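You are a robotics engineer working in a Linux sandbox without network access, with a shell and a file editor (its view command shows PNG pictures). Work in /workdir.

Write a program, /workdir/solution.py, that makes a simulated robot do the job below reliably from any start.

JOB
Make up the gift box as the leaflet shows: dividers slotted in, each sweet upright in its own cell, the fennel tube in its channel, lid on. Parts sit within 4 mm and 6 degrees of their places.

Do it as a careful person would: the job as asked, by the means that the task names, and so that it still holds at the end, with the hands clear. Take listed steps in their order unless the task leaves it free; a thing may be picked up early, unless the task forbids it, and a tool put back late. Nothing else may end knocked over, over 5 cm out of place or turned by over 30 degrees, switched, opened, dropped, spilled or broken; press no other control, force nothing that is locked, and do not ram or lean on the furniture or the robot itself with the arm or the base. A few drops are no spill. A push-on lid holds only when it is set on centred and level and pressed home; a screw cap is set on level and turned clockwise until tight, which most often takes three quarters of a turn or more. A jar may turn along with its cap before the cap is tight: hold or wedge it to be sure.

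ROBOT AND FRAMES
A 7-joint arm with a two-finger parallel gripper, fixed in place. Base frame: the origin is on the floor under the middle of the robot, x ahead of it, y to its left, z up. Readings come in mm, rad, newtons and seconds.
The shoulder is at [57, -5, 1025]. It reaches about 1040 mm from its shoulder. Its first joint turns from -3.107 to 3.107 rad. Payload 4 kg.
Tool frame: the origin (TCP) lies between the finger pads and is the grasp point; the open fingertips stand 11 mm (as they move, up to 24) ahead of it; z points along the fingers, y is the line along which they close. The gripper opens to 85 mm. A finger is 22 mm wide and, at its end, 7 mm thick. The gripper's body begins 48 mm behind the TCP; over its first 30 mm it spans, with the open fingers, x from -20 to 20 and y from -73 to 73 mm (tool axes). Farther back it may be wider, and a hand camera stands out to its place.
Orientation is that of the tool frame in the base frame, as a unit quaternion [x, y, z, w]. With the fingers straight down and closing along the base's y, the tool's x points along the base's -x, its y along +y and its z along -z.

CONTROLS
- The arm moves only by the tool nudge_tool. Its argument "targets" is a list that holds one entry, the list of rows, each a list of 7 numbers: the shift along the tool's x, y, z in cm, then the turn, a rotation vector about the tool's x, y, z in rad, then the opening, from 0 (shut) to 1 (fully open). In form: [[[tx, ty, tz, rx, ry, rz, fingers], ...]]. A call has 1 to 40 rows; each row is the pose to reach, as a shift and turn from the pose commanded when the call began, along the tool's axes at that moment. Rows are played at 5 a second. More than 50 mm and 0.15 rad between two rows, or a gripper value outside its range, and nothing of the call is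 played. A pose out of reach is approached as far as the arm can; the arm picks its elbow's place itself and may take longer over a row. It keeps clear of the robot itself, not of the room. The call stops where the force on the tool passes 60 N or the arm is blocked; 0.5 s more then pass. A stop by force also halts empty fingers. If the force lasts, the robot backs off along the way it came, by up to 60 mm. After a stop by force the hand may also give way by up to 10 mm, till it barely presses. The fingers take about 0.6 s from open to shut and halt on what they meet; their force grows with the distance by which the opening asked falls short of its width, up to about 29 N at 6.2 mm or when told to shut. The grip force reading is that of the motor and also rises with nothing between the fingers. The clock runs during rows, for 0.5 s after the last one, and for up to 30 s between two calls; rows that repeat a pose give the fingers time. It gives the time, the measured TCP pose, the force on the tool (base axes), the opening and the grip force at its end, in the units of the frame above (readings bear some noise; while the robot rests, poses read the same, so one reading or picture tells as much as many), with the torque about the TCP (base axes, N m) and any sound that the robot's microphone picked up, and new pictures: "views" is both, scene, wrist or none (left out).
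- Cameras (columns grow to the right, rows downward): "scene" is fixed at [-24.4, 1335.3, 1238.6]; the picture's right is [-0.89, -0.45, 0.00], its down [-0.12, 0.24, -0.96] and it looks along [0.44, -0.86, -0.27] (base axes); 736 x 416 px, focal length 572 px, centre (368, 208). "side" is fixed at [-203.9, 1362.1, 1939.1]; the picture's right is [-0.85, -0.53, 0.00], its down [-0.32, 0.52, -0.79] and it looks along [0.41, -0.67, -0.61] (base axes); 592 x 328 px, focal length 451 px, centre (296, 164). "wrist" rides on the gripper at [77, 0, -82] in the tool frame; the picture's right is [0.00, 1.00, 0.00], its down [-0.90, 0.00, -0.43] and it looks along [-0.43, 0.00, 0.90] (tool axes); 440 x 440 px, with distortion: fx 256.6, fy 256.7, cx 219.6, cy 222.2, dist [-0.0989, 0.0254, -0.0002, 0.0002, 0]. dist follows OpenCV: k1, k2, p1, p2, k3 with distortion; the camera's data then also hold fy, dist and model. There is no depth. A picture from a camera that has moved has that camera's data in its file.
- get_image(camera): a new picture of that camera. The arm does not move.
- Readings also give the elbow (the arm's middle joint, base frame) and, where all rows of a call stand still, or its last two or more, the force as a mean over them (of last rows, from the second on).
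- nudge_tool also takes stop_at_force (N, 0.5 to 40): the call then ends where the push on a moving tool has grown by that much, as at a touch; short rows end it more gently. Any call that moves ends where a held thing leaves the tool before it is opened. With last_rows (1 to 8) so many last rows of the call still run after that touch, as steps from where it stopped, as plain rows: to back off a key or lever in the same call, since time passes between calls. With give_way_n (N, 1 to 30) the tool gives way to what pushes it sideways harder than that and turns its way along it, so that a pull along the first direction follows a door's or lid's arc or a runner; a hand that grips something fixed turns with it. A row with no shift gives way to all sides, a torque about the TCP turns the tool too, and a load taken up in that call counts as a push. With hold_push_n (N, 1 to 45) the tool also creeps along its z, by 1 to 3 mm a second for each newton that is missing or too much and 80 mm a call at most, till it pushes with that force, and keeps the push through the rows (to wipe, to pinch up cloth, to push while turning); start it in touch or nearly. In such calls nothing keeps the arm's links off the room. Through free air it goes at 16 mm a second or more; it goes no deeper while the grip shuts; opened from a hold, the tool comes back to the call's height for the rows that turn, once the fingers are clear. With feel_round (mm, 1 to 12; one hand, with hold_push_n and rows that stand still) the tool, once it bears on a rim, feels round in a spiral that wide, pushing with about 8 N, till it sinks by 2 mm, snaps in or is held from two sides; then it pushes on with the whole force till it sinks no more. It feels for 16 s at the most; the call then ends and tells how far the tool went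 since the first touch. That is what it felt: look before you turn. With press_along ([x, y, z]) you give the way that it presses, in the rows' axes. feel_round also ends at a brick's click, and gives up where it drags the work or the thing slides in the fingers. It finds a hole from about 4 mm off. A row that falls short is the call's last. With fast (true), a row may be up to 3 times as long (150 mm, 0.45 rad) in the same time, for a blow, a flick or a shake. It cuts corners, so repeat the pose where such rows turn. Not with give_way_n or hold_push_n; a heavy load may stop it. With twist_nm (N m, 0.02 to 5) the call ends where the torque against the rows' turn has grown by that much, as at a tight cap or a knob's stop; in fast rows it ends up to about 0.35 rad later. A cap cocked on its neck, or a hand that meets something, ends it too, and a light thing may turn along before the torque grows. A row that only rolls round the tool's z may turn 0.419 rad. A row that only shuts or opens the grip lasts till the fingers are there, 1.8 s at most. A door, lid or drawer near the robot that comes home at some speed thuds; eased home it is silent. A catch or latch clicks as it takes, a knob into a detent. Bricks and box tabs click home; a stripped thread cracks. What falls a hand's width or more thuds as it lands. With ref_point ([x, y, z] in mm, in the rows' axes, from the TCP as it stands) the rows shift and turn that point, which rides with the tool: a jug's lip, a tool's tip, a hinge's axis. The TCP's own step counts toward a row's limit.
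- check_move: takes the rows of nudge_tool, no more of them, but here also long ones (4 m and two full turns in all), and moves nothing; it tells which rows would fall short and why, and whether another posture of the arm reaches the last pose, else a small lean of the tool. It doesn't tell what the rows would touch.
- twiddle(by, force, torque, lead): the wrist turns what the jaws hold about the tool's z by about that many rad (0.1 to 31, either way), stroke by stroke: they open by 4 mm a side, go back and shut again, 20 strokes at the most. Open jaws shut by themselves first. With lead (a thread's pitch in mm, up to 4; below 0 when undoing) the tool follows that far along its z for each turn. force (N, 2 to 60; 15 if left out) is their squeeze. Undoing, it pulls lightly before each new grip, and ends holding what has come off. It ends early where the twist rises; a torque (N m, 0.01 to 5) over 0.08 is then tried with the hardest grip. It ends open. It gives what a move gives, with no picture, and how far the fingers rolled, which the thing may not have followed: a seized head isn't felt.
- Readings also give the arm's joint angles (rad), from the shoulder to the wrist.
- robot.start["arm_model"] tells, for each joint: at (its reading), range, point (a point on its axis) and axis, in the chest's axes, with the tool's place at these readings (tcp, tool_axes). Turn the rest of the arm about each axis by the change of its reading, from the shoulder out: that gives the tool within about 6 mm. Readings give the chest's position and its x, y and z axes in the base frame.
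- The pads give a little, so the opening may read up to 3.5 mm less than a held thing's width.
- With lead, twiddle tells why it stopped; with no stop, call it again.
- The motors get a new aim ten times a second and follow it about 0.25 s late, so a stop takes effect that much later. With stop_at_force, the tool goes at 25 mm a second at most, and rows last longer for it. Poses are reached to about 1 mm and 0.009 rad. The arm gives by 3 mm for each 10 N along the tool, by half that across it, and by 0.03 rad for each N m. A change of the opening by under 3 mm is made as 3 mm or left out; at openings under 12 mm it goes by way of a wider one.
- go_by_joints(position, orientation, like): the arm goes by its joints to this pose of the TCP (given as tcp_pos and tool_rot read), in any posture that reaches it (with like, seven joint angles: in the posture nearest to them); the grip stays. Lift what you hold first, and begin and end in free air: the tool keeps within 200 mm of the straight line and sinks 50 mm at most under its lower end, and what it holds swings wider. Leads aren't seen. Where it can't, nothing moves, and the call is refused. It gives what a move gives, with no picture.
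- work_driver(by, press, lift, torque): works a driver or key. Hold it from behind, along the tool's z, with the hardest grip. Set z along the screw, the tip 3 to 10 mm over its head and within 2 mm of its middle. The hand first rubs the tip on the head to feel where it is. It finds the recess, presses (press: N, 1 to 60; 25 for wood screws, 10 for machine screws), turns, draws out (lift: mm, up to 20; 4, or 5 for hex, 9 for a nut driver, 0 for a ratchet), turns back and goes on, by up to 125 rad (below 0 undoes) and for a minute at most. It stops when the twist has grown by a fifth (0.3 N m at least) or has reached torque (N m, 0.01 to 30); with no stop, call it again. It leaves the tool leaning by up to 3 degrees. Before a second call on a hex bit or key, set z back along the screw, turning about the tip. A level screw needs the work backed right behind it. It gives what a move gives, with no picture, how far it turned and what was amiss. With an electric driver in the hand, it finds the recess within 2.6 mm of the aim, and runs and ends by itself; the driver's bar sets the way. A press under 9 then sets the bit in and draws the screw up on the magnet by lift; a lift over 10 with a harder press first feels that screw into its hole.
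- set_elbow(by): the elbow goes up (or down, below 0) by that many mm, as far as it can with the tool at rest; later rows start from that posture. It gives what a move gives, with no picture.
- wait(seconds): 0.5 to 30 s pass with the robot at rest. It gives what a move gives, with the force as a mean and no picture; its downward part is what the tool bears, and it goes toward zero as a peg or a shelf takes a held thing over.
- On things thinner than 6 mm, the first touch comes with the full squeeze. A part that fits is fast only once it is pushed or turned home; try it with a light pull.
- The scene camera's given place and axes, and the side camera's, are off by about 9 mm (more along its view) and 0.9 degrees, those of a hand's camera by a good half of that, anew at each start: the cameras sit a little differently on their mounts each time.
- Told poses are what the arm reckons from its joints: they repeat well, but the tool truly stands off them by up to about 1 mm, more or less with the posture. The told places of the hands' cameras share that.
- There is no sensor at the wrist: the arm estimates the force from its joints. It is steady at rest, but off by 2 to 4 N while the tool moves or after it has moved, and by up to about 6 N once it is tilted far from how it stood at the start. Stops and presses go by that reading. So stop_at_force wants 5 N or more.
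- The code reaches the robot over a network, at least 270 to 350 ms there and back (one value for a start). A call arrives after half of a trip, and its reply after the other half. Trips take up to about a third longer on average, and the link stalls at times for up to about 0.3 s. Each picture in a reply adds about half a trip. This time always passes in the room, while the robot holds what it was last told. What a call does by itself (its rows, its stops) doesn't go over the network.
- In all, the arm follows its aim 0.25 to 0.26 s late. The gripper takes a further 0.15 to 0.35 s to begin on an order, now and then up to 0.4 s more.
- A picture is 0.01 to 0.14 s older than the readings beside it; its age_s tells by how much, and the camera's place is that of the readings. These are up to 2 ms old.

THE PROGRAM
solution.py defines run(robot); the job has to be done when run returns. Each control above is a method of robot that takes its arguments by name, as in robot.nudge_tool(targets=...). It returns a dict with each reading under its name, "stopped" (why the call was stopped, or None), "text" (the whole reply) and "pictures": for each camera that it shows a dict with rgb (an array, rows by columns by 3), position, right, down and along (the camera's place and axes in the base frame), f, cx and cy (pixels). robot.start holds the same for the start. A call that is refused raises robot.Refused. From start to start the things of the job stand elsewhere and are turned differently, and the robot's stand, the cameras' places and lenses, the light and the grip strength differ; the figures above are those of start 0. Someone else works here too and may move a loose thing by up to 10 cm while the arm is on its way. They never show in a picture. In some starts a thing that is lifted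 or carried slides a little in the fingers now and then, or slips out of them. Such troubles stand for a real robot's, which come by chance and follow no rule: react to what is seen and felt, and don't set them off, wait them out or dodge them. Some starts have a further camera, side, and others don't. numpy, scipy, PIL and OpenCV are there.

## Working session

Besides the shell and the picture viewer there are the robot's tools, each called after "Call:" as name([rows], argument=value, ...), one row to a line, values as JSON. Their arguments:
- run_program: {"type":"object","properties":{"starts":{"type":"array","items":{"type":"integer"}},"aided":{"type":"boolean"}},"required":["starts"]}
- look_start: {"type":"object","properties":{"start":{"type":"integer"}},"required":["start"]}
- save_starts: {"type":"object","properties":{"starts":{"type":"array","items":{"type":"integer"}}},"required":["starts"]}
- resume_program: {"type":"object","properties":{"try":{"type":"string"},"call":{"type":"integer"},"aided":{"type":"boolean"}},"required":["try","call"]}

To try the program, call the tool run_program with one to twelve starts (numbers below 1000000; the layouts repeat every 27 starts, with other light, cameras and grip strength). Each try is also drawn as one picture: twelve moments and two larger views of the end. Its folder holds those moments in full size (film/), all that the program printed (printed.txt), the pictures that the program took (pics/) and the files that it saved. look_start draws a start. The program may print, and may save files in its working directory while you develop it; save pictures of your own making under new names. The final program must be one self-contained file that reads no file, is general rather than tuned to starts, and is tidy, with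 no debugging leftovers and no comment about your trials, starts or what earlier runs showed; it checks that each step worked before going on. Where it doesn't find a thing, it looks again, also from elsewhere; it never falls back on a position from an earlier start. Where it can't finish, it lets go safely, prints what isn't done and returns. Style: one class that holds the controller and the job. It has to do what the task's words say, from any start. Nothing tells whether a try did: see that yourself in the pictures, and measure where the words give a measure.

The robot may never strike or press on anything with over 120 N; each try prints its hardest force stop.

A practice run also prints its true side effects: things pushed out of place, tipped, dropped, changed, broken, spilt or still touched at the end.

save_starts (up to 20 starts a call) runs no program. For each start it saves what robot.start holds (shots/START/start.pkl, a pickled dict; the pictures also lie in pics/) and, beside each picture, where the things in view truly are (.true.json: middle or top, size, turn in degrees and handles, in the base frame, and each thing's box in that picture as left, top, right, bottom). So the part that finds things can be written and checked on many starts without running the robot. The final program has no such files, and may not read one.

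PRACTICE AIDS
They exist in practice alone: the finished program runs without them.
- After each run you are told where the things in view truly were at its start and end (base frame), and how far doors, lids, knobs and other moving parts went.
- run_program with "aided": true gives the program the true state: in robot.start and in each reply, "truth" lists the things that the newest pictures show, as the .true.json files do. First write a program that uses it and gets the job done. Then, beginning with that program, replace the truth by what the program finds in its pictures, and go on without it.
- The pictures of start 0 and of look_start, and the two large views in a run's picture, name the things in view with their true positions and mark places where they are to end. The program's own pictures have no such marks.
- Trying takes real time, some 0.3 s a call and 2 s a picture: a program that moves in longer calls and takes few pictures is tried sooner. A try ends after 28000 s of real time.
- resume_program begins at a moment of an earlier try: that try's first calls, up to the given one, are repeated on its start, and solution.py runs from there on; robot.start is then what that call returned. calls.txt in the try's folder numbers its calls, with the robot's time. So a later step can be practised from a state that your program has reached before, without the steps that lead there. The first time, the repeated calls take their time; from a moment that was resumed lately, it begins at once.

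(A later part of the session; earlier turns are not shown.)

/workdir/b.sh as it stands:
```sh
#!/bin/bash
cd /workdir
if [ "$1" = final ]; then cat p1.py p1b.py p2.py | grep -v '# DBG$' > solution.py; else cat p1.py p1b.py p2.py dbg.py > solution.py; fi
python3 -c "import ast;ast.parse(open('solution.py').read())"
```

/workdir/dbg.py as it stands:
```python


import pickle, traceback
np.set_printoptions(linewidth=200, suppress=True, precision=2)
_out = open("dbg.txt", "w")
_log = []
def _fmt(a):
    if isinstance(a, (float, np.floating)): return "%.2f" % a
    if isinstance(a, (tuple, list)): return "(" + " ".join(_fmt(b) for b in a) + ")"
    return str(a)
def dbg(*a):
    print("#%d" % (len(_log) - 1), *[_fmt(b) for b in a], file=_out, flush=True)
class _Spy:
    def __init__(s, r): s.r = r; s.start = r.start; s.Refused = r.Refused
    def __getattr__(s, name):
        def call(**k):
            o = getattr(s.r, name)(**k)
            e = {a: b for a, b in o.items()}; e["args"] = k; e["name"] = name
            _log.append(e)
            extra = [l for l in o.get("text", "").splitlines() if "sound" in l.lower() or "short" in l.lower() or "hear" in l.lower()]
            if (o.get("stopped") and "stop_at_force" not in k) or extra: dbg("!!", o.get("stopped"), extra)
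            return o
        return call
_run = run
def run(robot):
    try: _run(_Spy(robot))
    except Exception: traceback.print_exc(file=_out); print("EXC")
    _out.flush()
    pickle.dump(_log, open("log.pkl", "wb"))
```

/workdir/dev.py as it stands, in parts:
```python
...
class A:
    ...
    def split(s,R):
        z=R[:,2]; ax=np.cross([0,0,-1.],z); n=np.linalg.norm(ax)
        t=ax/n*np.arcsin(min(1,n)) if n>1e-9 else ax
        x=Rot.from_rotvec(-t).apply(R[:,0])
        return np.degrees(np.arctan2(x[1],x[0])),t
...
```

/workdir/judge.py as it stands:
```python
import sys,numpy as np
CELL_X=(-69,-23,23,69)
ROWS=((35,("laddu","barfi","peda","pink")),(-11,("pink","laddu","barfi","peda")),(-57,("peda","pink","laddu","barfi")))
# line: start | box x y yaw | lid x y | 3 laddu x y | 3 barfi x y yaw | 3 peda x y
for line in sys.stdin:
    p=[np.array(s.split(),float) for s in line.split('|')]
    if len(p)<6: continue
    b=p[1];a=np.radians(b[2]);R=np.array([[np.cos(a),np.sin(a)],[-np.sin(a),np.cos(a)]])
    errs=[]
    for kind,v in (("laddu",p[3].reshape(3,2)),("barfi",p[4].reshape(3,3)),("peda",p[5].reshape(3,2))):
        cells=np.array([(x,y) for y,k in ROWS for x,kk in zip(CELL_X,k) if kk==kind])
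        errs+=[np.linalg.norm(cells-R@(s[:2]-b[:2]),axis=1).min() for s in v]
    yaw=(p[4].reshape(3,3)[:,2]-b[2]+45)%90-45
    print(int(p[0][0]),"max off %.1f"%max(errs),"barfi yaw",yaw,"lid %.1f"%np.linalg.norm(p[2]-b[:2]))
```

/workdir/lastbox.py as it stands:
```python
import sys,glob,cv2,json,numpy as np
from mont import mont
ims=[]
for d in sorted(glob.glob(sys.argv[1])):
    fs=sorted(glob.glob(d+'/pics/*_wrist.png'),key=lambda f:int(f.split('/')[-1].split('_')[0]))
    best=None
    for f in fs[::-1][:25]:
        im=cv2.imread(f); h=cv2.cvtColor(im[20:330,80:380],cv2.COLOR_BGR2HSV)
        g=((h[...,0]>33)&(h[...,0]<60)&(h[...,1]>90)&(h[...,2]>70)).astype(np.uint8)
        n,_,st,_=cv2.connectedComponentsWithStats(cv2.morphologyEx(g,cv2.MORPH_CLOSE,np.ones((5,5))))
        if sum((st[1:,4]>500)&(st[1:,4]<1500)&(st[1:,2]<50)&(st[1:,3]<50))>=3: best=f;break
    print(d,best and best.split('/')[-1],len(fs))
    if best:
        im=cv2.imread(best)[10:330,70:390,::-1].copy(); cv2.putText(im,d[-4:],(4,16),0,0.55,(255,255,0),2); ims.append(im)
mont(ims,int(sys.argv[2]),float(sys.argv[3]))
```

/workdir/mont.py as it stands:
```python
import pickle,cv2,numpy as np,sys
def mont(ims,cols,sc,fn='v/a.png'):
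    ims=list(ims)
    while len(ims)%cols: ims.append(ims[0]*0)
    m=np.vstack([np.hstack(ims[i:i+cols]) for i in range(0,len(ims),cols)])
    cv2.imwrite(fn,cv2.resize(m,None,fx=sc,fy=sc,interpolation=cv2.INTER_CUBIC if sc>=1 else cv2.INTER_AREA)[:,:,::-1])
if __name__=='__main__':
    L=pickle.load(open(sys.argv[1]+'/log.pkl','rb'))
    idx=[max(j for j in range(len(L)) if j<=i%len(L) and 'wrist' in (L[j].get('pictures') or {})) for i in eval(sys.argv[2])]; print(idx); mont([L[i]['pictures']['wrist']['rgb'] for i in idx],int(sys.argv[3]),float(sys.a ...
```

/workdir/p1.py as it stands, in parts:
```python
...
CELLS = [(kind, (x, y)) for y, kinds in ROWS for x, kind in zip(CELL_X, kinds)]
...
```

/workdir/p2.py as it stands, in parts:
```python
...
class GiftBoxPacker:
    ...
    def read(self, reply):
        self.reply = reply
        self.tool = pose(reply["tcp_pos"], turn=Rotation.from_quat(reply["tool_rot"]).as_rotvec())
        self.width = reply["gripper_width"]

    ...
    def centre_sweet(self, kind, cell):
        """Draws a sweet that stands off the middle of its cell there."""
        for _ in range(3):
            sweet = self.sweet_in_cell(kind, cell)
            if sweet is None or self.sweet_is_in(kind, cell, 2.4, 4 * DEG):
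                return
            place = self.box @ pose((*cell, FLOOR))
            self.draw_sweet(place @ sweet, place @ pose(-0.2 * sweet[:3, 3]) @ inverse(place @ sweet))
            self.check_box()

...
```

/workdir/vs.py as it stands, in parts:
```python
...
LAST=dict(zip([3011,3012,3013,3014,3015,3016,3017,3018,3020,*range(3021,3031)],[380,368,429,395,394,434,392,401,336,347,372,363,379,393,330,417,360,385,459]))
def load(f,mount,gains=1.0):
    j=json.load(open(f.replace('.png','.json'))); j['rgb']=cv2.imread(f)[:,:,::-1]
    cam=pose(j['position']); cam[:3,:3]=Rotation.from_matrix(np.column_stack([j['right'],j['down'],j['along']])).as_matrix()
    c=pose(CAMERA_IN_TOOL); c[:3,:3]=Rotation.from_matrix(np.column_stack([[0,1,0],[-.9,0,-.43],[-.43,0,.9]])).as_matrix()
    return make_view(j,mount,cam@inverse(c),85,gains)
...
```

View /workdir/v/a.png

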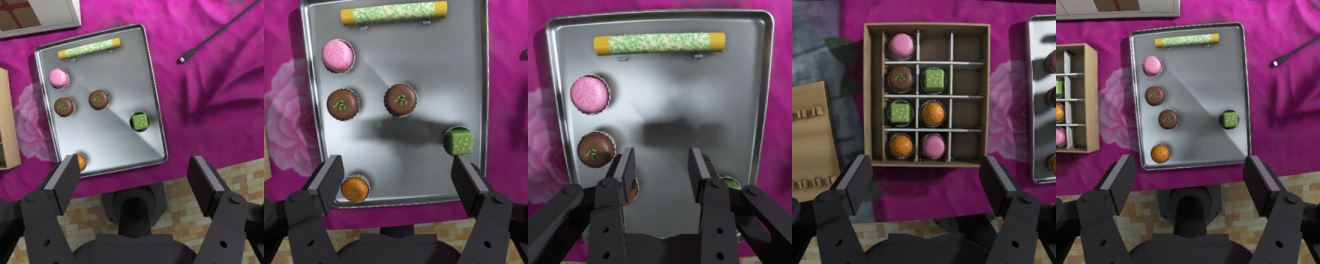

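Call:
run_program(starts=[3031,3032,3033,3034,3035,3036,3037,3038,3043,3046])

```text
start 3031: the program ran to its end; ended at 922 s after 355 calls; force stops 0; side effects: none; picture: runs/064_start3031/film.png
truly, at the start (base frame, mm): open gift box middle [715.0, 145.0, 777.0], turned 124.0 degrees; long divider middle [670.0, 420.0, 778.0], turned 0.0 degrees; long divider middle [670.0, 395.0, 778.0], turned 0.0 degrees; short divider middle [670.0, 370.0, 778.0], turned 0.0 degrees; short divider middle [670.0, 345.0, 778.0], turned 0.0 degrees; short divider middle [670.0, 320.0, 778.0], turned 0.0 degrees; gift box lid middle [681.0, 572.0, 786.0], turned -31.0 degrees; orange laddu middle [601.0, -67.0, 778.0], turned -88.0 degrees; orange laddu middle [604.0, -131.0, 778.0], turned -88.0 degrees; orange laddu middle [606.0, -195.0, 778.0], turned -88.0 degrees; pistachio barfi middle [653.0, -65.0, 778.0], turned -88.0 degrees; pistachio barfi middle [656.0, -129.0, 778.0], turned -88.0 degrees; pistachio barfi middle [658.0, -193.0, 778.0], turned -88.0 degrees; brown peda middle [705.0, -63.0, 778.0], turned -88.0 degrees; brown peda middle [707.0, -127.0, 778.0], turned -88.0 degrees; brown peda middle [710.0, -191.0, 778.0], turned -88.0 degrees
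truly, at the end (base frame, mm): open gift box middle [715.0, 145.0, 777.0], turned 125.0 degrees; long divider middle [705.0, 138.0, 774.0], turned -55.0 degrees; long divider middle [743.0, 164.0, 774.0], turned -55.0 degrees; short divider middle [751.0, 113.0, 774.0], turned 35.0 degrees; short divider middle [725.0, 151.0, 774.0], turned 35.0 degrees; short divider middle [698.0, 189.0, 774.0], turned 34.0 degrees; gift box lid middle [716.0, 146.0, 797.0], turned -55.0 degrees; orange laddu middle [737.0, 133.0, 778.0], turned -42.0 degrees; orange laddu middle [748.0, 198.0, 778.0], turned -37.0 degrees; orange laddu middle [723.0, 67.0, 778.0], turned -114.0 degrees; pistachio barfi middle [699.0, 105.0, 778.0], turned -55.0 degrees; pistachio barfi middle [712.0, 169.0, 778.0], turned -55.0 degrees; pistachio barfi middle [723.0, 234.0, 778.0], turned -54.0 degrees; brown peda middle [685.0, 207.0, 778.0], turned -136.0 degrees; brown peda middle [801.0, 121.0, 778.0], turned -40.0 degrees; brown peda middle [673.0, 144.0, 778.0], turned -42.0 degrees
The gift box is made up.

start 3032: the program ran to its end; ended at 934 s after 355 calls; force stops 0; side effects: none; picture: runs/064_start3032/film.png
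truly, at the start (base frame, mm): open gift box middle [727.0, 141.0, 777.0], turned 115.0 degrees; long divider middle [657.0, 420.0, 778.0], turned 1.0 degrees; long divider middle [657.0, 395.0, 778.0], turned 1.0 degrees; short divider middle [657.0, 370.0, 778.0], turned 1.0 degrees; short divider middle [658.0, 345.0, 778.0], turned 1.0 degrees; short divider middle [658.0, 320.0, 778.0], turned 1.0 degrees; gift box lid middle [674.0, 604.0, 786.0], turned 22.0 degrees; orange laddu middle [594.0, -58.0, 778.0], turned -91.0 degrees; orange laddu middle [592.0, -122.0, 778.0], turned -91.0 degrees; orange laddu middle [591.0, -186.0, 778.0], turned -91.0 degrees; pistachio barfi middle [646.0, -59.0, 778.0], turned -91.0 degrees; pistachio barfi middle [644.0, -123.0, 778.0], turned -91.0 degrees; pistachio barfi middle [643.0, -187.0, 778.0], turned -91.0 degrees; brown peda middle [698.0, -60.0, 778.0], turned -91.0 degrees; brown peda middle [696.0, -124.0, 778.0], turned -91.0 degrees; brown peda middle [695.0, -188.0, 778.0], turned -91.0 degrees
truly, at the end (base frame, mm): open gift box middle [728.0, 140.0, 777.0], turned 114.0 degrees; long divider middle [717.0, 136.0, 774.0], turned -66.0 degrees; long divider middle [759.0, 154.0, 774.0], turned -66.0 degrees; short divider middle [757.0, 103.0, 774.0], turned 24.0 degrees; short divider middle [738.0, 145.0, 774.0], turned 24.0 degrees; short divider middle [719.0, 187.0, 774.0], turned 24.0 degrees; gift box lid middle [728.0, 140.0, 797.0], turned -66.0 degrees; orange laddu middle [769.0, 184.0, 778.0], turned -53.0 degrees; orange laddu middle [747.0, 124.0, 778.0], turned -52.0 degrees; orange laddu middle [726.0, 65.0, 778.0], turned -144.0 degrees; pistachio barfi middle [728.0, 165.0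, 778.0], turned -65.0 degrees; pistachio barfi middle [705.0, 105.0, 778.0], turned -65.0 degrees; pistachio barfi middle [752.0, 226.0, 778.0], turned -65.0 degrees; brown peda middle [807.0, 102.0, 778.0], turned -69.0 degrees; brown peda middle [708.0, 208.0, 778.0], turned -141.0 degrees; brown peda middle [686.0, 147.0, 778.0], turned -55.0 degrees
The gift box is made up.

start 3033: the program ran to its end; ended at 926 s after 372 calls; force stops 0; side effects: none; picture: runs/064_start3033/film.png
truly, at the start (base frame, mm): open gift box middle [719.0, 74.0, 777.0], turned 113.0 degrees; long divider middle [666.0, 374.0, 778.0], turned -5.0 degrees; long divider middle [664.0, 349.0, 778.0], turned -5.0 degrees; short divider middle [662.0, 324.0, 778.0], turned -5.0 degrees; short divider middle [660.0, 299.0, 778.0], turned -5.0 degrees; short divider middle [658.0, 274.0, 778.0], turned -5.0 degrees; gift box lid middle [663.0, 541.0, 786.0], turned -97.0 degrees; orange laddu middle [607.0, -113.0, 778.0], turned -95.0 degrees; orange laddu middle [601.0, -177.0, 778.0], turned -95.0 degrees; orange laddu middle [595.0, -241.0, 778.0], turned -95.0 degrees; pistachio barfi middle [659.0, -118.0, 778.0], turned -95.0 degrees; pistachio barfi middle [653.0, -182.0, 778.0], turned -95.0 degrees; pistachio barfi middle [647.0, -245.0, 778.0], turned -95.0 degrees; brown peda middle [711.0, -123.0, 778.0], turned -95.0 degrees; brown peda middle [705.0, -187.0, 778.0], turned -95.0 degrees; brown peda middle [699.0, -250.0, 778.0], turned -95.0 degrees
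truly, at the end (base frame, mm): open gift box middle [719.0, 74.0, 777.0], turned 113.0 degrees; long divider middle [709.0, 69.0, 774.0], turned -67.0 degrees; long divider middle [751.0, 88.0, 774.0], turned -66.0 degrees; short divider middle [749.0, 36.0, 774.0], turned 23.0 degrees; short divider middle [729.0, 79.0, 774.0], turned 23.0 degrees; short divider middle [712.0, 121.0, 774.0], turned 23.0 degrees; gift box lid middle [721.0, 74.0, 797.0], turned -67.0 degrees; orange laddu middle [762.0, 118.0, 778.0], turned -63.0 degrees; orange laddu middle [739.0, 58.0, 778.0], turned -53.0 degrees; orange laddu middle [717.0, -1.0, 778.0], turned -143.0 degrees; pistachio barfi middle [696.0, 39.0, 778.0], turned -66.0 degrees; pistachio barfi middle [720.0, 100.0, 778.0], turned -66.0 degrees; pistachio barfi middle [743.0, 160.0, 778.0], turned -66.0 degrees; brown peda middle [796.0, 33.0, 778.0], turned -52.0 degrees; brown peda middle [700.0, 142.0, 778.0], turned -144.0 degrees; brown peda middle [678.0, 81.0, 778.0], turned -47.0 degrees
The gift box is made up.

start 3034: the program ran to its end; ended at 872 s after 317 calls; force stops 0; side effects: none; picture: runs/064_start3034/film.png
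truly, at the start (base frame, mm): open gift box middle [545.0, 98.0, 777.0], turned 68.0 degrees; long divider middle [520.0, 370.0, 778.0], turned 0.0 degrees; long divider middle [520.0, 345.0, 778.0], turned 0.0 degrees; short divider middle [520.0, 320.0, 778.0], turned 0.0 degrees; short divider middle [520.0, 295.0, 778.0], turned 0.0 degrees; short divider middle [520.0, 270.0, 778.0], turned 0.0 degrees; gift box lid middle [545.0, 536.0, 786.0], turned 16.0 degrees; orange laddu middle [446.0, -134.0, 778.0], turned -85.0 degrees; orange laddu middle [452.0, -198.0, 778.0], turned -85.0 degrees; orange laddu middle [457.0, -261.0, 778.0], turned -85.0 degrees; pistachio barfi middle [498.0, -129.0, 778.0], turned -85.0 degrees; pistachio barfi middle [504.0, -193.0, 778.0], turned -85.0 degrees; pistachio barfi middle [509.0, -257.0, 778.0], turned -85.0 degrees; brown peda middle [550.0, -125.0, 778.0], turned -85.0 degrees; brown peda middle [555.0, -188.0, 778.0], turned -85.0 degrees; brown peda middle [561.0, -252.0, 778.0], turned -85.0 degrees
truly, at the end (base frame, mm): open gift box middle [546.0, 98.0, 777.0], turned 68.0 degrees; long divider middle [535.0, 103.0, 774.0], turned 68.0 degrees; long divider middle [578.0, 85.0, 774.0], turned 67.0 degrees; short divider middle [539.0, 52.0, 774.0], turned -22.0 degrees; short divider middle [557.0, 94.0, 774.0], turned -22.0 degrees; short divider middle [574.0, 136.0, 774.0], turned -22.0 degrees; gift box lid middle [548.0, 99.0, 797.0], turned 67.0 degrees; orange laddu middle [548.0, 73.0, 778.0], turned -87.0 degrees; orange laddu middle [489.0, 48.0, 778.0], turned 7.0 degrees; orange laddu middle [607.0, 99.0, 778.0], turned -78.0 degrees; pistachio barfi middle [504.0, 90.0, 778.0],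 turned -111.0 degrees; pistachio barfi middle [565.0, 117.0, 778.0], turned -112.0 degrees; pistachio barfi middle [625.0, 142.0, 778.0], turned -112.0 degrees; brown peda middle [571.0, 13.0, 778.0], turned -98.0 degrees; brown peda middle [582.0, 159.0, 778.0], turned -5.0 degrees; brown peda middle [523.0, 133.0, 778.0], turned -90.0 degrees
The gift box is made up.

start 3035: the program ran to its end; ended at 745 s after 292 calls; force stops 0; side effects: none; picture: runs/064_start3035/film.png
truly, at the start (base frame, mm): open gift box middle [545.0, 227.0, 777.0], turned -39.0 degrees; long divider middle [570.0, 516.0, 778.0], turned 6.0 degrees; long divider middle [572.0, 491.0, 778.0], turned 6.0 degrees; short divider middle [575.0, 466.0, 778.0], turned 6.0 degrees; short divider middle [578.0, 441.0, 778.0], turned 6.0 degrees; short divider middle [580.0, 416.0, 778.0], turned 6.0 degrees; gift box lid middle [542.0, 717.0, 785.0], turned 5.0 degrees; orange laddu middle [459.0, 42.0, 778.0], turned -96.0 degrees; orange laddu middle [453.0, -22.0, 778.0], turned -96.0 degrees; orange laddu middle [447.0, -86.0, 778.0], turned -96.0 degrees; pistachio barfi middle [511.0, 37.0, 778.0], turned -96.0 degrees; pistachio barfi middle [505.0, -27.0, 778.0], turned -96.0 degrees; pistachio barfi middle [499.0, -91.0, 778.0], turned -96.0 degrees; brown peda middle [563.0, 32.0, 778.0], turned -96.0 degrees; brown peda middle [557.0, -32.0, 778.0], turned -96.0 degrees; brown peda middle [551.0, -96.0, 778.0], turned -96.0 degrees
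truly, at the end (base frame, mm): open gift box middle [545.0, 228.0, 777.0], turned -39.0 degrees; long divider middle [552.0, 237.0, 774.0], turned -39.0 degrees; long divider middle [523.0, 201.0, 774.0], turned -39.0 degrees; short divider middle [502.0, 247.0, 774.0], turned 51.0 degrees; short divider middle [538.0, 219.0, 774.0], turned 51.0 degrees; short divider middle [573.0, 190.0, 774.0], turned 51.0 degrees; gift box lid middle [546.0, 227.0, 797.0], turned -39.0 degrees; orange laddu middle [527.0, 168.0, 778.0], turned -50.0 degrees; orange laddu middle [519.0, 234.0, 778.0], turned -46.0 degrees; orange laddu middle [514.0, 299.0, 778.0], turned -119.0 degrees; pistachio barfi middle [549.0, 268.0, 778.0], turned -38.0 degrees; pistachio barfi middle [556.0, 204.0, 778.0], turned -38.0 degrees; pistachio barfi middle [562.0, 141.0, 778.0], turned -38.0 degrees; brown peda middle [586.0, 240.0, 778.0], turned -52.0 degrees; brown peda middle [591.0, 176.0, 778.0], turned -136.0 degrees; brown peda middle [457.0, 226.0, 778.0], turned -27.0 degrees
The gift box is made up.

start 3036: the program ran to its end; ended at 937 s after 378 calls; force stops 0; side effects: none; picture: runs/064_start3036/film.png
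truly, at the start (base frame, mm): open gift box middle [676.0, 106.0, 777.0], turned -85.0 degrees; long divider middle [693.0, 359.0, 778.0], turned -4.0 degrees; long divider middle [691.0, 334.0, 778.0], turned -4.0 degrees; short divider middle [690.0, 309.0, 778.0], turned -4.0 degrees; short divider middle [688.0, 284.0, 778.0], turned -4.0 degrees; short divider middle [686.0, 259.0, 778.0], turned -4.0 degrees; gift box lid middle [708.0, 491.0, 786.0], turned 4.0 degrees; orange laddu middle [594.0, -98.0, 778.0], turned -88.0 degrees; orange laddu middle [596.0, -162.0, 778.0], turned -88.0 degrees; orange laddu middle [598.0, -226.0, 778.0], turned -88.0 degrees; pistachio barfi middle [646.0, -96.0, 778.0], turned -88.0 degrees; pistachio barfi middle [648.0, -160.0, 778.0], turned -88.0 degrees; pistachio barfi middle [650.0, -224.0, 778.0], turned -88.0 degrees; brown peda middle [698.0, -95.0, 778.0], turned -88.0 degrees; brown peda middle [700.0, -159.0, 778.0], turned -88.0 degrees; brown peda middle [702.0, -223.0, 778.0], turned -88.0 degrees
truly, at the end (base frame, mm): open gift box middle [676.0, 106.0, 777.0], turned -85.0 degrees; long divider middle [688.0, 107.0, 774.0], turned 95.0 degrees; long divider middle [642.0, 103.0, 774.0], turned 95.0 degrees; short divider middle [662.0, 150.0, 774.0], turned 5.0 degrees; short divider middle [665.0, 105.0, 774.0], turned 5.0 degrees; short divider middle [669.0, 58.0, 774.0], turned 5.0 degrees; gift box lid middle [677.0, 105.0, 797.0], turned -85.0 degrees; orange laddu middle [621.0, 78.0, 778.0], turned -70.0 degrees; orange laddu middle [663.0, 128.0, 778.0], turned -70.0 degrees; orange laddu middle [705.0, 176.0, 778.0], turned 39.0 degrees; pistachio barfi middle [708.0, 132.0, 778.0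], turned -85.0 degrees; pistachio barfi middle [667.0, 83.0, 778.0], turned -84.0 degrees; pistachio barfi middle [625.0, 34.0, 778.0], turned -85.0 degrees; brown peda middle [669.0, 36.0, 778.0], turned -161.0 degrees; brown peda middle [712.0, 87.0, 778.0], turned -72.0 degrees; brown peda middle [614.0, 169.0, 778.0], turned -74.0 degrees
The gift box is made up.

start 3037: the program ran to its end; ended at 928 s after 355 calls; force stops 0; side effects: none; picture: runs/064_start3037/film.png
truly, at the start (base frame, mm): open gift box middle [589.0, 186.0, 777.0], turned 121.0 degrees; long divider middle [560.0, 458.0, 778.0], turned 7.0 degrees; long divider middle [563.0, 433.0, 778.0], turned 7.0 degrees; short divider middle [566.0, 408.0, 778.0], turned 7.0 degrees; short divider middle [568.0, 383.0, 778.0], turned 7.0 degrees; short divider middle [571.0, 358.0, 778.0], turned 7.0 degrees; gift box lid middle [552.0, 640.0, 786.0], turned 107.0 degrees; orange laddu middle [447.0, -8.0, 778.0], turned -88.0 degrees; orange laddu middle [449.0, -72.0, 778.0], turned -88.0 degrees; orange laddu middle [451.0, -136.0, 778.0], turned -88.0 degrees; pistachio barfi middle [499.0, -6.0, 778.0], turned -88.0 degrees; pistachio barfi middle [501.0, -70.0, 778.0], turned -88.0 degrees; pistachio barfi middle [503.0, -134.0, 778.0], turned -88.0 degrees; brown peda middle [551.0, -5.0, 778.0], turned -88.0 degrees; brown peda middle [553.0, -69.0, 778.0], turned -88.0 degrees; brown peda middle [555.0, -132.0, 778.0], turned -88.0 degrees
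truly, at the end (base frame, mm): open gift box middle [589.0, 186.0, 777.0], turned 121.0 degrees; long divider middle [579.0, 180.0, 774.0], turned -59.0 degrees; long divider middle [618.0, 204.0, 774.0], turned -59.0 degrees; short divider middle [623.0, 152.0, 774.0], turned 31.0 degrees; short divider middle [599.0, 193.0, 774.0], turned 31.0 degrees; short divider middle [575.0, 231.0, 774.0], turned 31.0 degrees; gift box lid middle [589.0, 187.0, 797.0], turned 121.0 degrees; orange laddu middle [611.0, 173.0, 778.0], turned -46.0 degrees; orange laddu middle [625.0, 236.0, 778.0], turned -49.0 degrees; orange laddu middle [595.0, 110.0, 778.0], turned -122.0 degrees; pistachio barfi middle [602.0, 275.0, 778.0], turned -58.0 degrees; pistachio barfi middle [586.0, 212.0, 778.0], turned -58.0 degrees; pistachio barfi middle [570.0, 148.0, 778.0], turned -59.0 degrees; brown peda middle [671.0, 156.0, 778.0], turned -48.0 degrees; brown peda middle [561.0, 250.0, 778.0], turned -134.0 degrees; brown peda middle [549.0, 186.0, 778.0], turned -43.0 degrees
The gift box is made up.

start 3038: the program ran to its end; ended at 943 s after 353 calls; force stops 0; side effects: none; picture: runs/064_start3038/film.png
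truly, at the start (base frame, mm): open gift box middle [592.0, 105.0, 777.0], turned 104.0 degrees; long divider middle [524.0, 353.0, 778.0], turned -1.0 degrees; long divider middle [524.0, 328.0, 778.0], turned -1.0 degrees; short divider middle [523.0, 303.0, 778.0], turned -1.0 degrees; short divider middle [523.0, 278.0, 778.0], turned -1.0 degrees; short divider middle [523.0, 253.0, 778.0], turned -1.0 degrees; gift box lid middle [489.0, 533.0, 785.0], turned 93.0 degrees; orange laddu middle [450.0, -126.0, 778.0], turned -88.0 degrees; orange laddu middle [452.0, -190.0, 778.0], turned -88.0 degrees; orange laddu middle [454.0, -254.0, 778.0], turned -88.0 degrees; pistachio barfi middle [502.0, -125.0, 778.0], turned -88.0 degrees; pistachio barfi middle [504.0, -189.0, 778.0], turned -88.0 degrees; pistachio barfi middle [506.0, -253.0, 778.0], turned -88.0 degrees; brown peda middle [554.0, -123.0, 778.0], turned -88.0 degrees; brown peda middle [556.0, -187.0, 778.0], turned -88.0 degrees; brown peda middle [558.0, -251.0, 778.0], turned -88.0 degrees
truly, at the end (base frame, mm): open gift box middle [593.0, 105.0, 777.0], turned 104.0 degrees; long divider middle [581.0, 102.0, 774.0], turned -76.0 degrees; long divider middle [625.0, 113.0, 774.0], turned -76.0 degrees; short divider middle [614.0, 64.0, 774.0], turned 14.0 degrees; short divider middle [604.0, 108.0, 774.0], turned 14.0 degrees; short divider middle [592.0, 152.0, 774.0], turned 14.0 degrees; gift box lid middle [593.0, 105.0, 797.0], turned 104.0 degrees; orange laddu middle [575.0, 32.0, 778.0], turned -138.0 degrees; orange laddu middle [608.0, 86.0, 778.0], turned -50.0 degrees; orange laddu middle [642.0, 142.0, 778.0], turned -46.0 degrees; pistachio barfi middle [563.0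, 74.0, 778.0], turned -76.0 degrees; pistachio barfi middle [596.0, 131.0, 778.0], turned -76.0 degrees; pistachio barfi middle [631.0, 187.0, 778.0], turned -77.0 degrees; brown peda middle [664.0, 53.0, 778.0], turned -65.0 degrees; brown peda middle [586.0, 174.0, 778.0], turned 36.0 degrees; brown peda middle [554.0, 120.0, 778.0], turned -36.0 degrees
The gift box is made up.

start 3043: the program ran to its end; ended at 934 s after 377 calls; force stops 0; side effects: none; picture: runs/064_start3043/film.png
truly, at the start (base frame, mm): open gift box middle [630.0, 67.0, 777.0], turned 100.0 degrees; long divider middle [570.0, 320.0, 778.0], turned 0.0 degrees; long divider middle [570.0, 295.0, 778.0], turned 0.0 degrees; short divider middle [570.0, 270.0, 778.0], turned 0.0 degrees; short divider middle [570.0, 245.0, 778.0], turned 0.0 degrees; short divider middle [570.0, 220.0, 778.0], turned 0.0 degrees; gift box lid middle [608.0, 448.0, 786.0], turned -13.0 degrees; orange laddu middle [496.0, -132.0, 778.0], turned -82.0 degrees; orange laddu middle [505.0, -195.0, 778.0], turned -82.0 degrees; orange laddu middle [514.0, -259.0, 778.0], turned -82.0 degrees; pistachio barfi middle [548.0, -125.0, 778.0], turned -82.0 degrees; pistachio barfi middle [557.0, -188.0, 778.0], turned -82.0 degrees; pistachio barfi middle [566.0, -252.0, 778.0], turned -82.0 degrees; brown peda middle [599.0, -118.0, 778.0], turned -82.0 degrees; brown peda middle [608.0, -181.0, 778.0], turned -82.0 degrees; brown peda middle [617.0, -244.0, 778.0], turned -82.0 degrees
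truly, at the end (base frame, mm): open gift box middle [631.0, 67.0, 777.0], turned 100.0 degrees; long divider middle [619.0, 65.0, 774.0], turned -80.0 degrees; long divider middle [665.0, 73.0, 774.0], turned -80.0 degrees; short divider middle [651.0, 23.0, 774.0], turned 10.0 degrees; short divider middle [642.0, 69.0, 774.0], turned 10.0 degrees; short divider middle [634.0, 115.0, 774.0], turned 10.0 degrees; gift box lid middle [632.0, 67.0, 797.0], turned -80.0 degrees; orange laddu middle [608.0, -8.0, 778.0], turned -133.0 degrees; orange laddu middle [682.0, 99.0, 778.0], turned -40.0 degrees; orange laddu middle [646.0, 46.0, 778.0], turned -46.0 degrees; pistachio barfi middle [600.0, 38.0, 778.0], turned -80.0 degrees; pistachio barfi middle [638.0, 92.0, 778.0], turned -80.0 degrees; pistachio barfi middle [674.0, 145.0, 778.0], turned -80.0 degrees; brown peda middle [697.0, 9.0, 778.0], turned -51.0 degrees; brown peda middle [628.0, 136.0, 778.0], turned 28.0 degrees; brown peda middle [593.0, 81.0, 778.0], turned -52.0 degrees
The gift box is made up.

start 3046: the program ran to its end; ended at 863 s after 344 calls; force stops 0; side effects: none; picture: runs/064_start3046/film.png
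truly, at the start (base frame, mm): open gift box middle [721.0, 197.0, 777.0], turned 157.0 degrees; long divider middle [663.0, 464.0, 778.0], turned 0.0 degrees; long divider middle [663.0, 439.0, 778.0], turned 0.0 degrees; short divider middle [662.0, 414.0, 778.0], turned 0.0 degrees; short divider middle [662.0, 389.0, 778.0], turned 0.0 degrees; short divider middle [662.0, 364.0, 778.0], turned 0.0 degrees; gift box lid middle [696.0, 613.0, 786.0], turned -79.0 degrees; orange laddu middle [598.0, -3.0, 778.0], turned -88.0 degrees; orange laddu middle [600.0, -67.0, 778.0], turned -88.0 degrees; orange laddu middle [602.0, -130.0, 778.0], turned -88.0 degrees; pistachio barfi middle [650.0, -1.0, 778.0], turned -88.0 degrees; pistachio barfi middle [652.0, -65.0, 778.0], turned -88.0 degrees; pistachio barfi middle [654.0, -129.0, 778.0], turned -88.0 degrees; brown peda middle [702.0, 1.0, 778.0], turned -88.0 degrees; brown peda middle [704.0, -63.0, 778.0], turned -88.0 degrees; brown peda middle [706.0, -127.0, 778.0], turned -88.0 degrees
truly, at the end (base frame, mm): open gift box middle [722.0, 197.0, 777.0], turned 157.0 degrees; long divider middle [717.0, 186.0, 774.0], turned -23.0 degrees; long divider middle [735.0, 229.0, 774.0], turned -23.0 degrees; short divider middle [768.0, 189.0, 774.0], turned 67.0 degrees; short divider middle [726.0, 207.0, 774.0], turned 67.0 degrees; short divider middle [684.0, 225.0, 774.0], turned 67.0 degrees; gift box lid middle [723.0, 197.0, 797.0], turned -23.0 degrees; orange laddu middle [723.0, 259.0, 778.0], turned -17.0 degrees; orange laddu middle [748.0, 197.0, 778.0], turned -97.0 degrees; orange laddu middle [772.0, 139.0, 778.0], turned -100.0 degrees; pistachio barfi middle [681.0, 277.0, 778.0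], turned -22.0 degrees; pistachio barfi middle [730.0, 156.0, 778.0], turned -112.0 degrees; pistachio barfi middle [705.0, 217.0, 778.0], turned -112.0 degrees; brown peda middle [686.0, 173.0, 778.0], turned -109.0 degrees; brown peda middle [663.0, 235.0, 778.0], turned -112.0 degrees; brown peda middle [805.0, 222.0, 778.0], turned -95.0 degrees
The gift box is made up.
```

```bash
cd /workdir && cat > e64.txt <<'E'
3031|715 145 125|716 146|737 133 748 198 723 67|699 105 -55 712 169 -55 723 234 -54|685 207 801 121 673 144
3032|728 140 114|728 140|769 184 747 124 726 65|728 165 -65 705 105 -65 752 226 -65|807 102 708 208 686 147
3033|719 74 113|721 74|762 118 739 58 717 -1|696 39 -66 720 100 -66 743 160 -66|796 33 700 142 678 81
3034|546 98 68|548 99|548 73 489 48 607 99|504 90 -111 565 117 -112 625 142 -112|571 13 582 159 523 133
3035|545 228 -39|546 227|527 168 519 234 514 299|549 268 -38 556 204 -38 562 141 -38|586 240 591 176 457 226
3036|676 106 -85|677 105|621 78 663 128 705 176|708 132 -85 667 83 -84 625 34 -85|669 36 712 87 614 169
3037|589 186 121|589 187|611 173 625 236 595 110|602 275 -58 586 212 -58 570 148 -59|671 156 561 250 549 186
3038|593 105 104|593 105|575 32 608 86 642 142|563 74 -76 596 131 -76 631 187 -77|664 53 586 174 554 120
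3043|631 67 100|632 67|608 -8 682 99 646 46|600 38 -80 638 92 -80 674 145 -80|697 9 628 136 593 81
3046|722 197 157|723 197|723 259 748 197 772 139|681 277 -22 730 156 -112 705 217 -112|686 173 663 235 805 222
E
python3 judge.py < e64.txt; python3 lastbox.py "runs/064_start*" 5 1.0 | tr '\n' ';'; echo; python3 - <<'E'
import glob,json,numpy as np
sym=[(290,'F'),(188,'n'),(176,'d'),(234,'.'),(211,'c'),(275,'L'),(215,'R'),(195,'S'),(390,'V'),(208,'k')]
for d in sorted(glob.glob('runs/064_start*')):
    fs=sorted(glob.glob(d+'/pics/*_wrist.json'),key=lambda f:int(f.split('/')[-1].split('_')[0]))
    z=np.array([json.load(open(f))['position'][2]-760 for f in fs])[14:]
    off=z[0]-290; s=''
    for v in z:
        h,c=min(sym,key=lambda e:abs(e[0]+off-v))
        s+=(' ' if c=='F' else '')+(c if abs(h+off-v)<3 else '_')
    print(d[-4:],round(off),s)
E
```

```text
3031 max off 3.2 barfi yaw [0. 0. 1.] lid 1.4
3032 max off 3.0 barfi yaw [1. 1. 1.] lid 0.0
3033 max off 3.9 barfi yaw [1. 1. 1.] lid 2.0
3034 max off 2.0 barfi yaw [1. 0. 0.] lid 2.2
3035 max off 1.9 barfi yaw [1. 1. 1.] lid 1.4
3036 max off 2.1 barfi yaw [0. 1. 0.] lid 1.4
3037 max off 2.5 barfi yaw [1. 1. 0.] lid 1.0
3038 max off 2.5 barfi yaw [ 0.  0. -1.] lid 0.0
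3043 max off 2.6 barfi yaw [0. 0. 0.] lid 1.0
3046 max off 2.8 barfi yaw [1. 1. 1.] lid 1.0
runs/064_start3031 388_wrist.png 130;runs/064_start3032 388_wrist.png 139;runs/064_start3033 407_wrist.png 120;runs/064_start3034 350_wrist.png 121;runs/064_start3035 323_wrist.png 113;runs/064_start3036 413_wrist.png 119;runs/064_start3037 388_wrist.png 131;runs/064_start3038 387_wrist.png 128;runs/064_start3043 412_wrist.png 121;runs/064_start3046 378_wrist.png 120;
3031 6  Fn__.n__.n._. F.... F...___.n__.n__. Fn__. Fn__. Fn__. Fn__. Fn__. Fn__.. Fn__. Fn__.. Fn__._. Fn__.. Fn__. Fn__._.. Fn__.c. FLn_n_.
3032 -1  Fn._. F... FL. F..._dd.nd.nd.ndd.nd. Fn__. Fn__. Fn__.. Fn_..SSSSSS Fn__. Fn__. Fn__. Fn__. Fn__. Fn__._. Fn__. Fn__.. Fn__._. Fn__.c.. FLS__d.
3033 2  Fndd.ndd.ndd.ndd.ndd. Fn__. Fn__. Fn__. Fn__.. Fn__.. Fn__.. Fn__. Fn__.. Fn__._.. Fn__.. Fn__. Fn__._. Fn__.c.. FL__n_.
3034 -1  Fndd.ndd.ndd.nd.ndd. Fn__._. Fn__. Fn__.. Fn__. Fn__._.. Fn__. Fn__. Fn__. Fn__._.. Fn__. Fn__. Fn__._. Fn__._.c. FLd___.
3035 0  Fndd.ndd.ndd.ndd.ndd. Fn__.. Fn__. Fn__.. Fn__. Fn__. Fn__. Fn__. Fn__. Fn__. Fn__. Fn__. Fn__. Fn__._.c. FLn__d.
3036 6  Fn__.n__.n_.n_.n_. Fn__.. Fn__.. Fn__. Fn__. Fn__.. Fn__. Fn__.. Fn__. Fn__._. Fn__._.. Fn__. Fn__._.. Fn__.c.. FL_nn_.
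3037 9  Fn._. F... FL. F...___.n__.n_.n__.n__. Fn__. Fn__. Fn__. Fn__. Fn__.. Fn__... Fn__. Fn__. Fn__._.. Fn__. Fn__. Fn__._. Fn__.c. FLd___.
3038 -1  Fndd.ndd.n._. F.... F..._dd.nd.nd. Fn__. Fn__.. Fn__. Fn__.. Fn__. Fn__. Fn__. Fn__. Fn__._.. Fn__. Fn__. Fn__._.. Fn__.c. FLd___.
3043 0  Fndd.ndd.nd.nd.nddd. Fn__.... Fn__. Fn__. Fn__.. Fn__. Fn__.. Fn__. Fn__.. Fn__._.. Fn__. Fn__._. Fn__._. Fn__.c. FLd___.
3046 2  Fnd_.ndd.ndd.ndd.ndd. Fn__. Fn__.. Fn__. Fn__._... Fn__. Fn__.. Fn__. Fn__. Fn__. Fn_d.d.. Fn__. Fn__._. Fn__.c. FLS__d.
```

View /workdir/v/a.png

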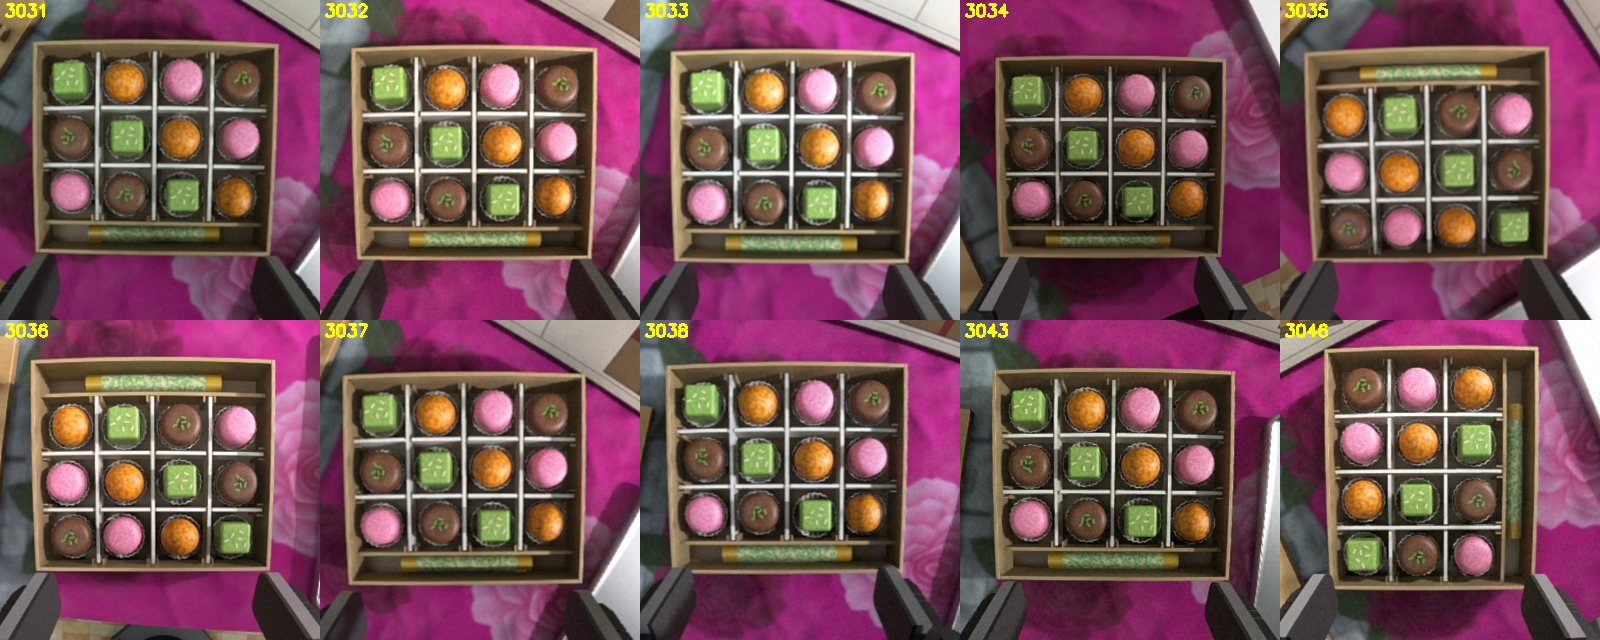

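```bash
cd /workdir && cat e64.txt >> ends.txt && python3 - <<'E'
s=open('vs.py').read()
s=s.replace("def load(","LAST.update(zip([*range(3031,3039),3043,3046],[388,388,407,350,323,413,388,387,412,378]))\ndef load(",1).replace("06[03]","06[034]")
s=s[:s.index("A=[]")]+'''
import pickle; pickle.dump(R,open('vs.pkl','wb'))
for n,o in R:
    if o is None: continue
    for (k,c),r in zip(CELLS,o):
        if np.hypot(*r[2:])>2.75 or np.hypot(*(r[2:]-r[:2]))>2.05: print(n,k,c,'seen',r[:2],'true',r[2:],'mean err of run',np.nanmean(o[:,2:]-o[:,:2],0))
    if n>3030: print(n,'pink %.1f'%np.hypot(*o[np.isnan(o[:,2]),:2].T).max(),end='; ')
'''
open('vs.py','w').write(s)
E
python3 vs.py 2>&1 | grep -v Warn
```

```text
3015 barfi (69, -57) seen [-0.1 -1.3] true [-1.8  1.7] mean err of run [-0.8  0.8]
3016 peda (69, -11) seen [0.4 2. ] true [0.6 2.8] mean err of run [0.8 0.5]
3018 peda (69, -11) seen [ 0.5 -1.7] true [-1.2 -3. ] mean err of run [-0.5  0.3]
3022 laddu (23, -57) seen [-1.8  1. ] true [-3.   0.8] mean err of run [-0.4 -0.4]
3023 peda (-69, -57) seen [-0.7 -2.2] true [ 1.5 -3.1] mean err of run [-0.   0.1]
3025 peda (-69, -57) seen [ 1.1 -1.9] true [ 2.5 -1.8] mean err of run [1.1 0.5]
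3025 barfi (69, -57) seen [0.8 0.1] true [2.4 1.4] mean err of run [1.1 0.5]
3028 laddu (-23, -11) seen [-0.  0.] true [-0.2  2.5] mean err of run [-0.7  1. ]
3030 barfi (-23, 35) seen [0.6 2. ] true [1.2 3. ] mean err of run [0.1 0.5]
3030 laddu (-23, -11) seen [0.9 1.5] true [1.2 2.9] mean err of run [0.1 0.5]
3031 laddu (-69, 35) seen [0.1 2.3] true [0.5 3.2] mean err of run [ 0.1 -0.2]
3031 pink 1.7; 3032 laddu (-69, 35) seen [ 0.3 -2.3] true [ 1.3 -2.7] mean err of run [1.1 0.1]
3032 pink 1.1; 3033 laddu (-69, 35) seen [ 0.3 -2.3] true [ 0.7 -3.9] mean err of run [ 0.8 -0.6]
3033 pink 1.3; 3034 pink 1.1; 3035 pink 1.2; 3036 pink 2.0; 3037 barfi (69, -57) seen [-1.   1.5] true [0.6 0. ] mean err of run [ 0.8 -0.6]
3037 pink 1.6; 3038 laddu (-23, -11) seen [-1.3  1.6] true [0.9 1. ] mean err of run [1.  0.3]
3038 pink 1.2; 3043 pink 1.3; 3046 peda (-69, -57) seen [1.  1.7] true [2.4 1.6] mean err of run [ 0.8 -0.6]
3046 pink 1.6; 
```

```bash
cd /workdir && sed -i 's/self.sweet_is_in(kind, cell, 2.4, 4 \* DEG)/self.sweet_is_in(kind, cell, 1.9, 4 * DEG)/' p2.py && ./b.sh final && diff solution.py final_v3.py; cp solution.py final_v4.py
```

```text
1689c1689
<             if sweet is None or self.sweet_is_in(kind, cell, 1.9, 4 * DEG):
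---
>             if sweet is None or self.sweet_is_in(kind, cell, 2.4, 4 * DEG):
```

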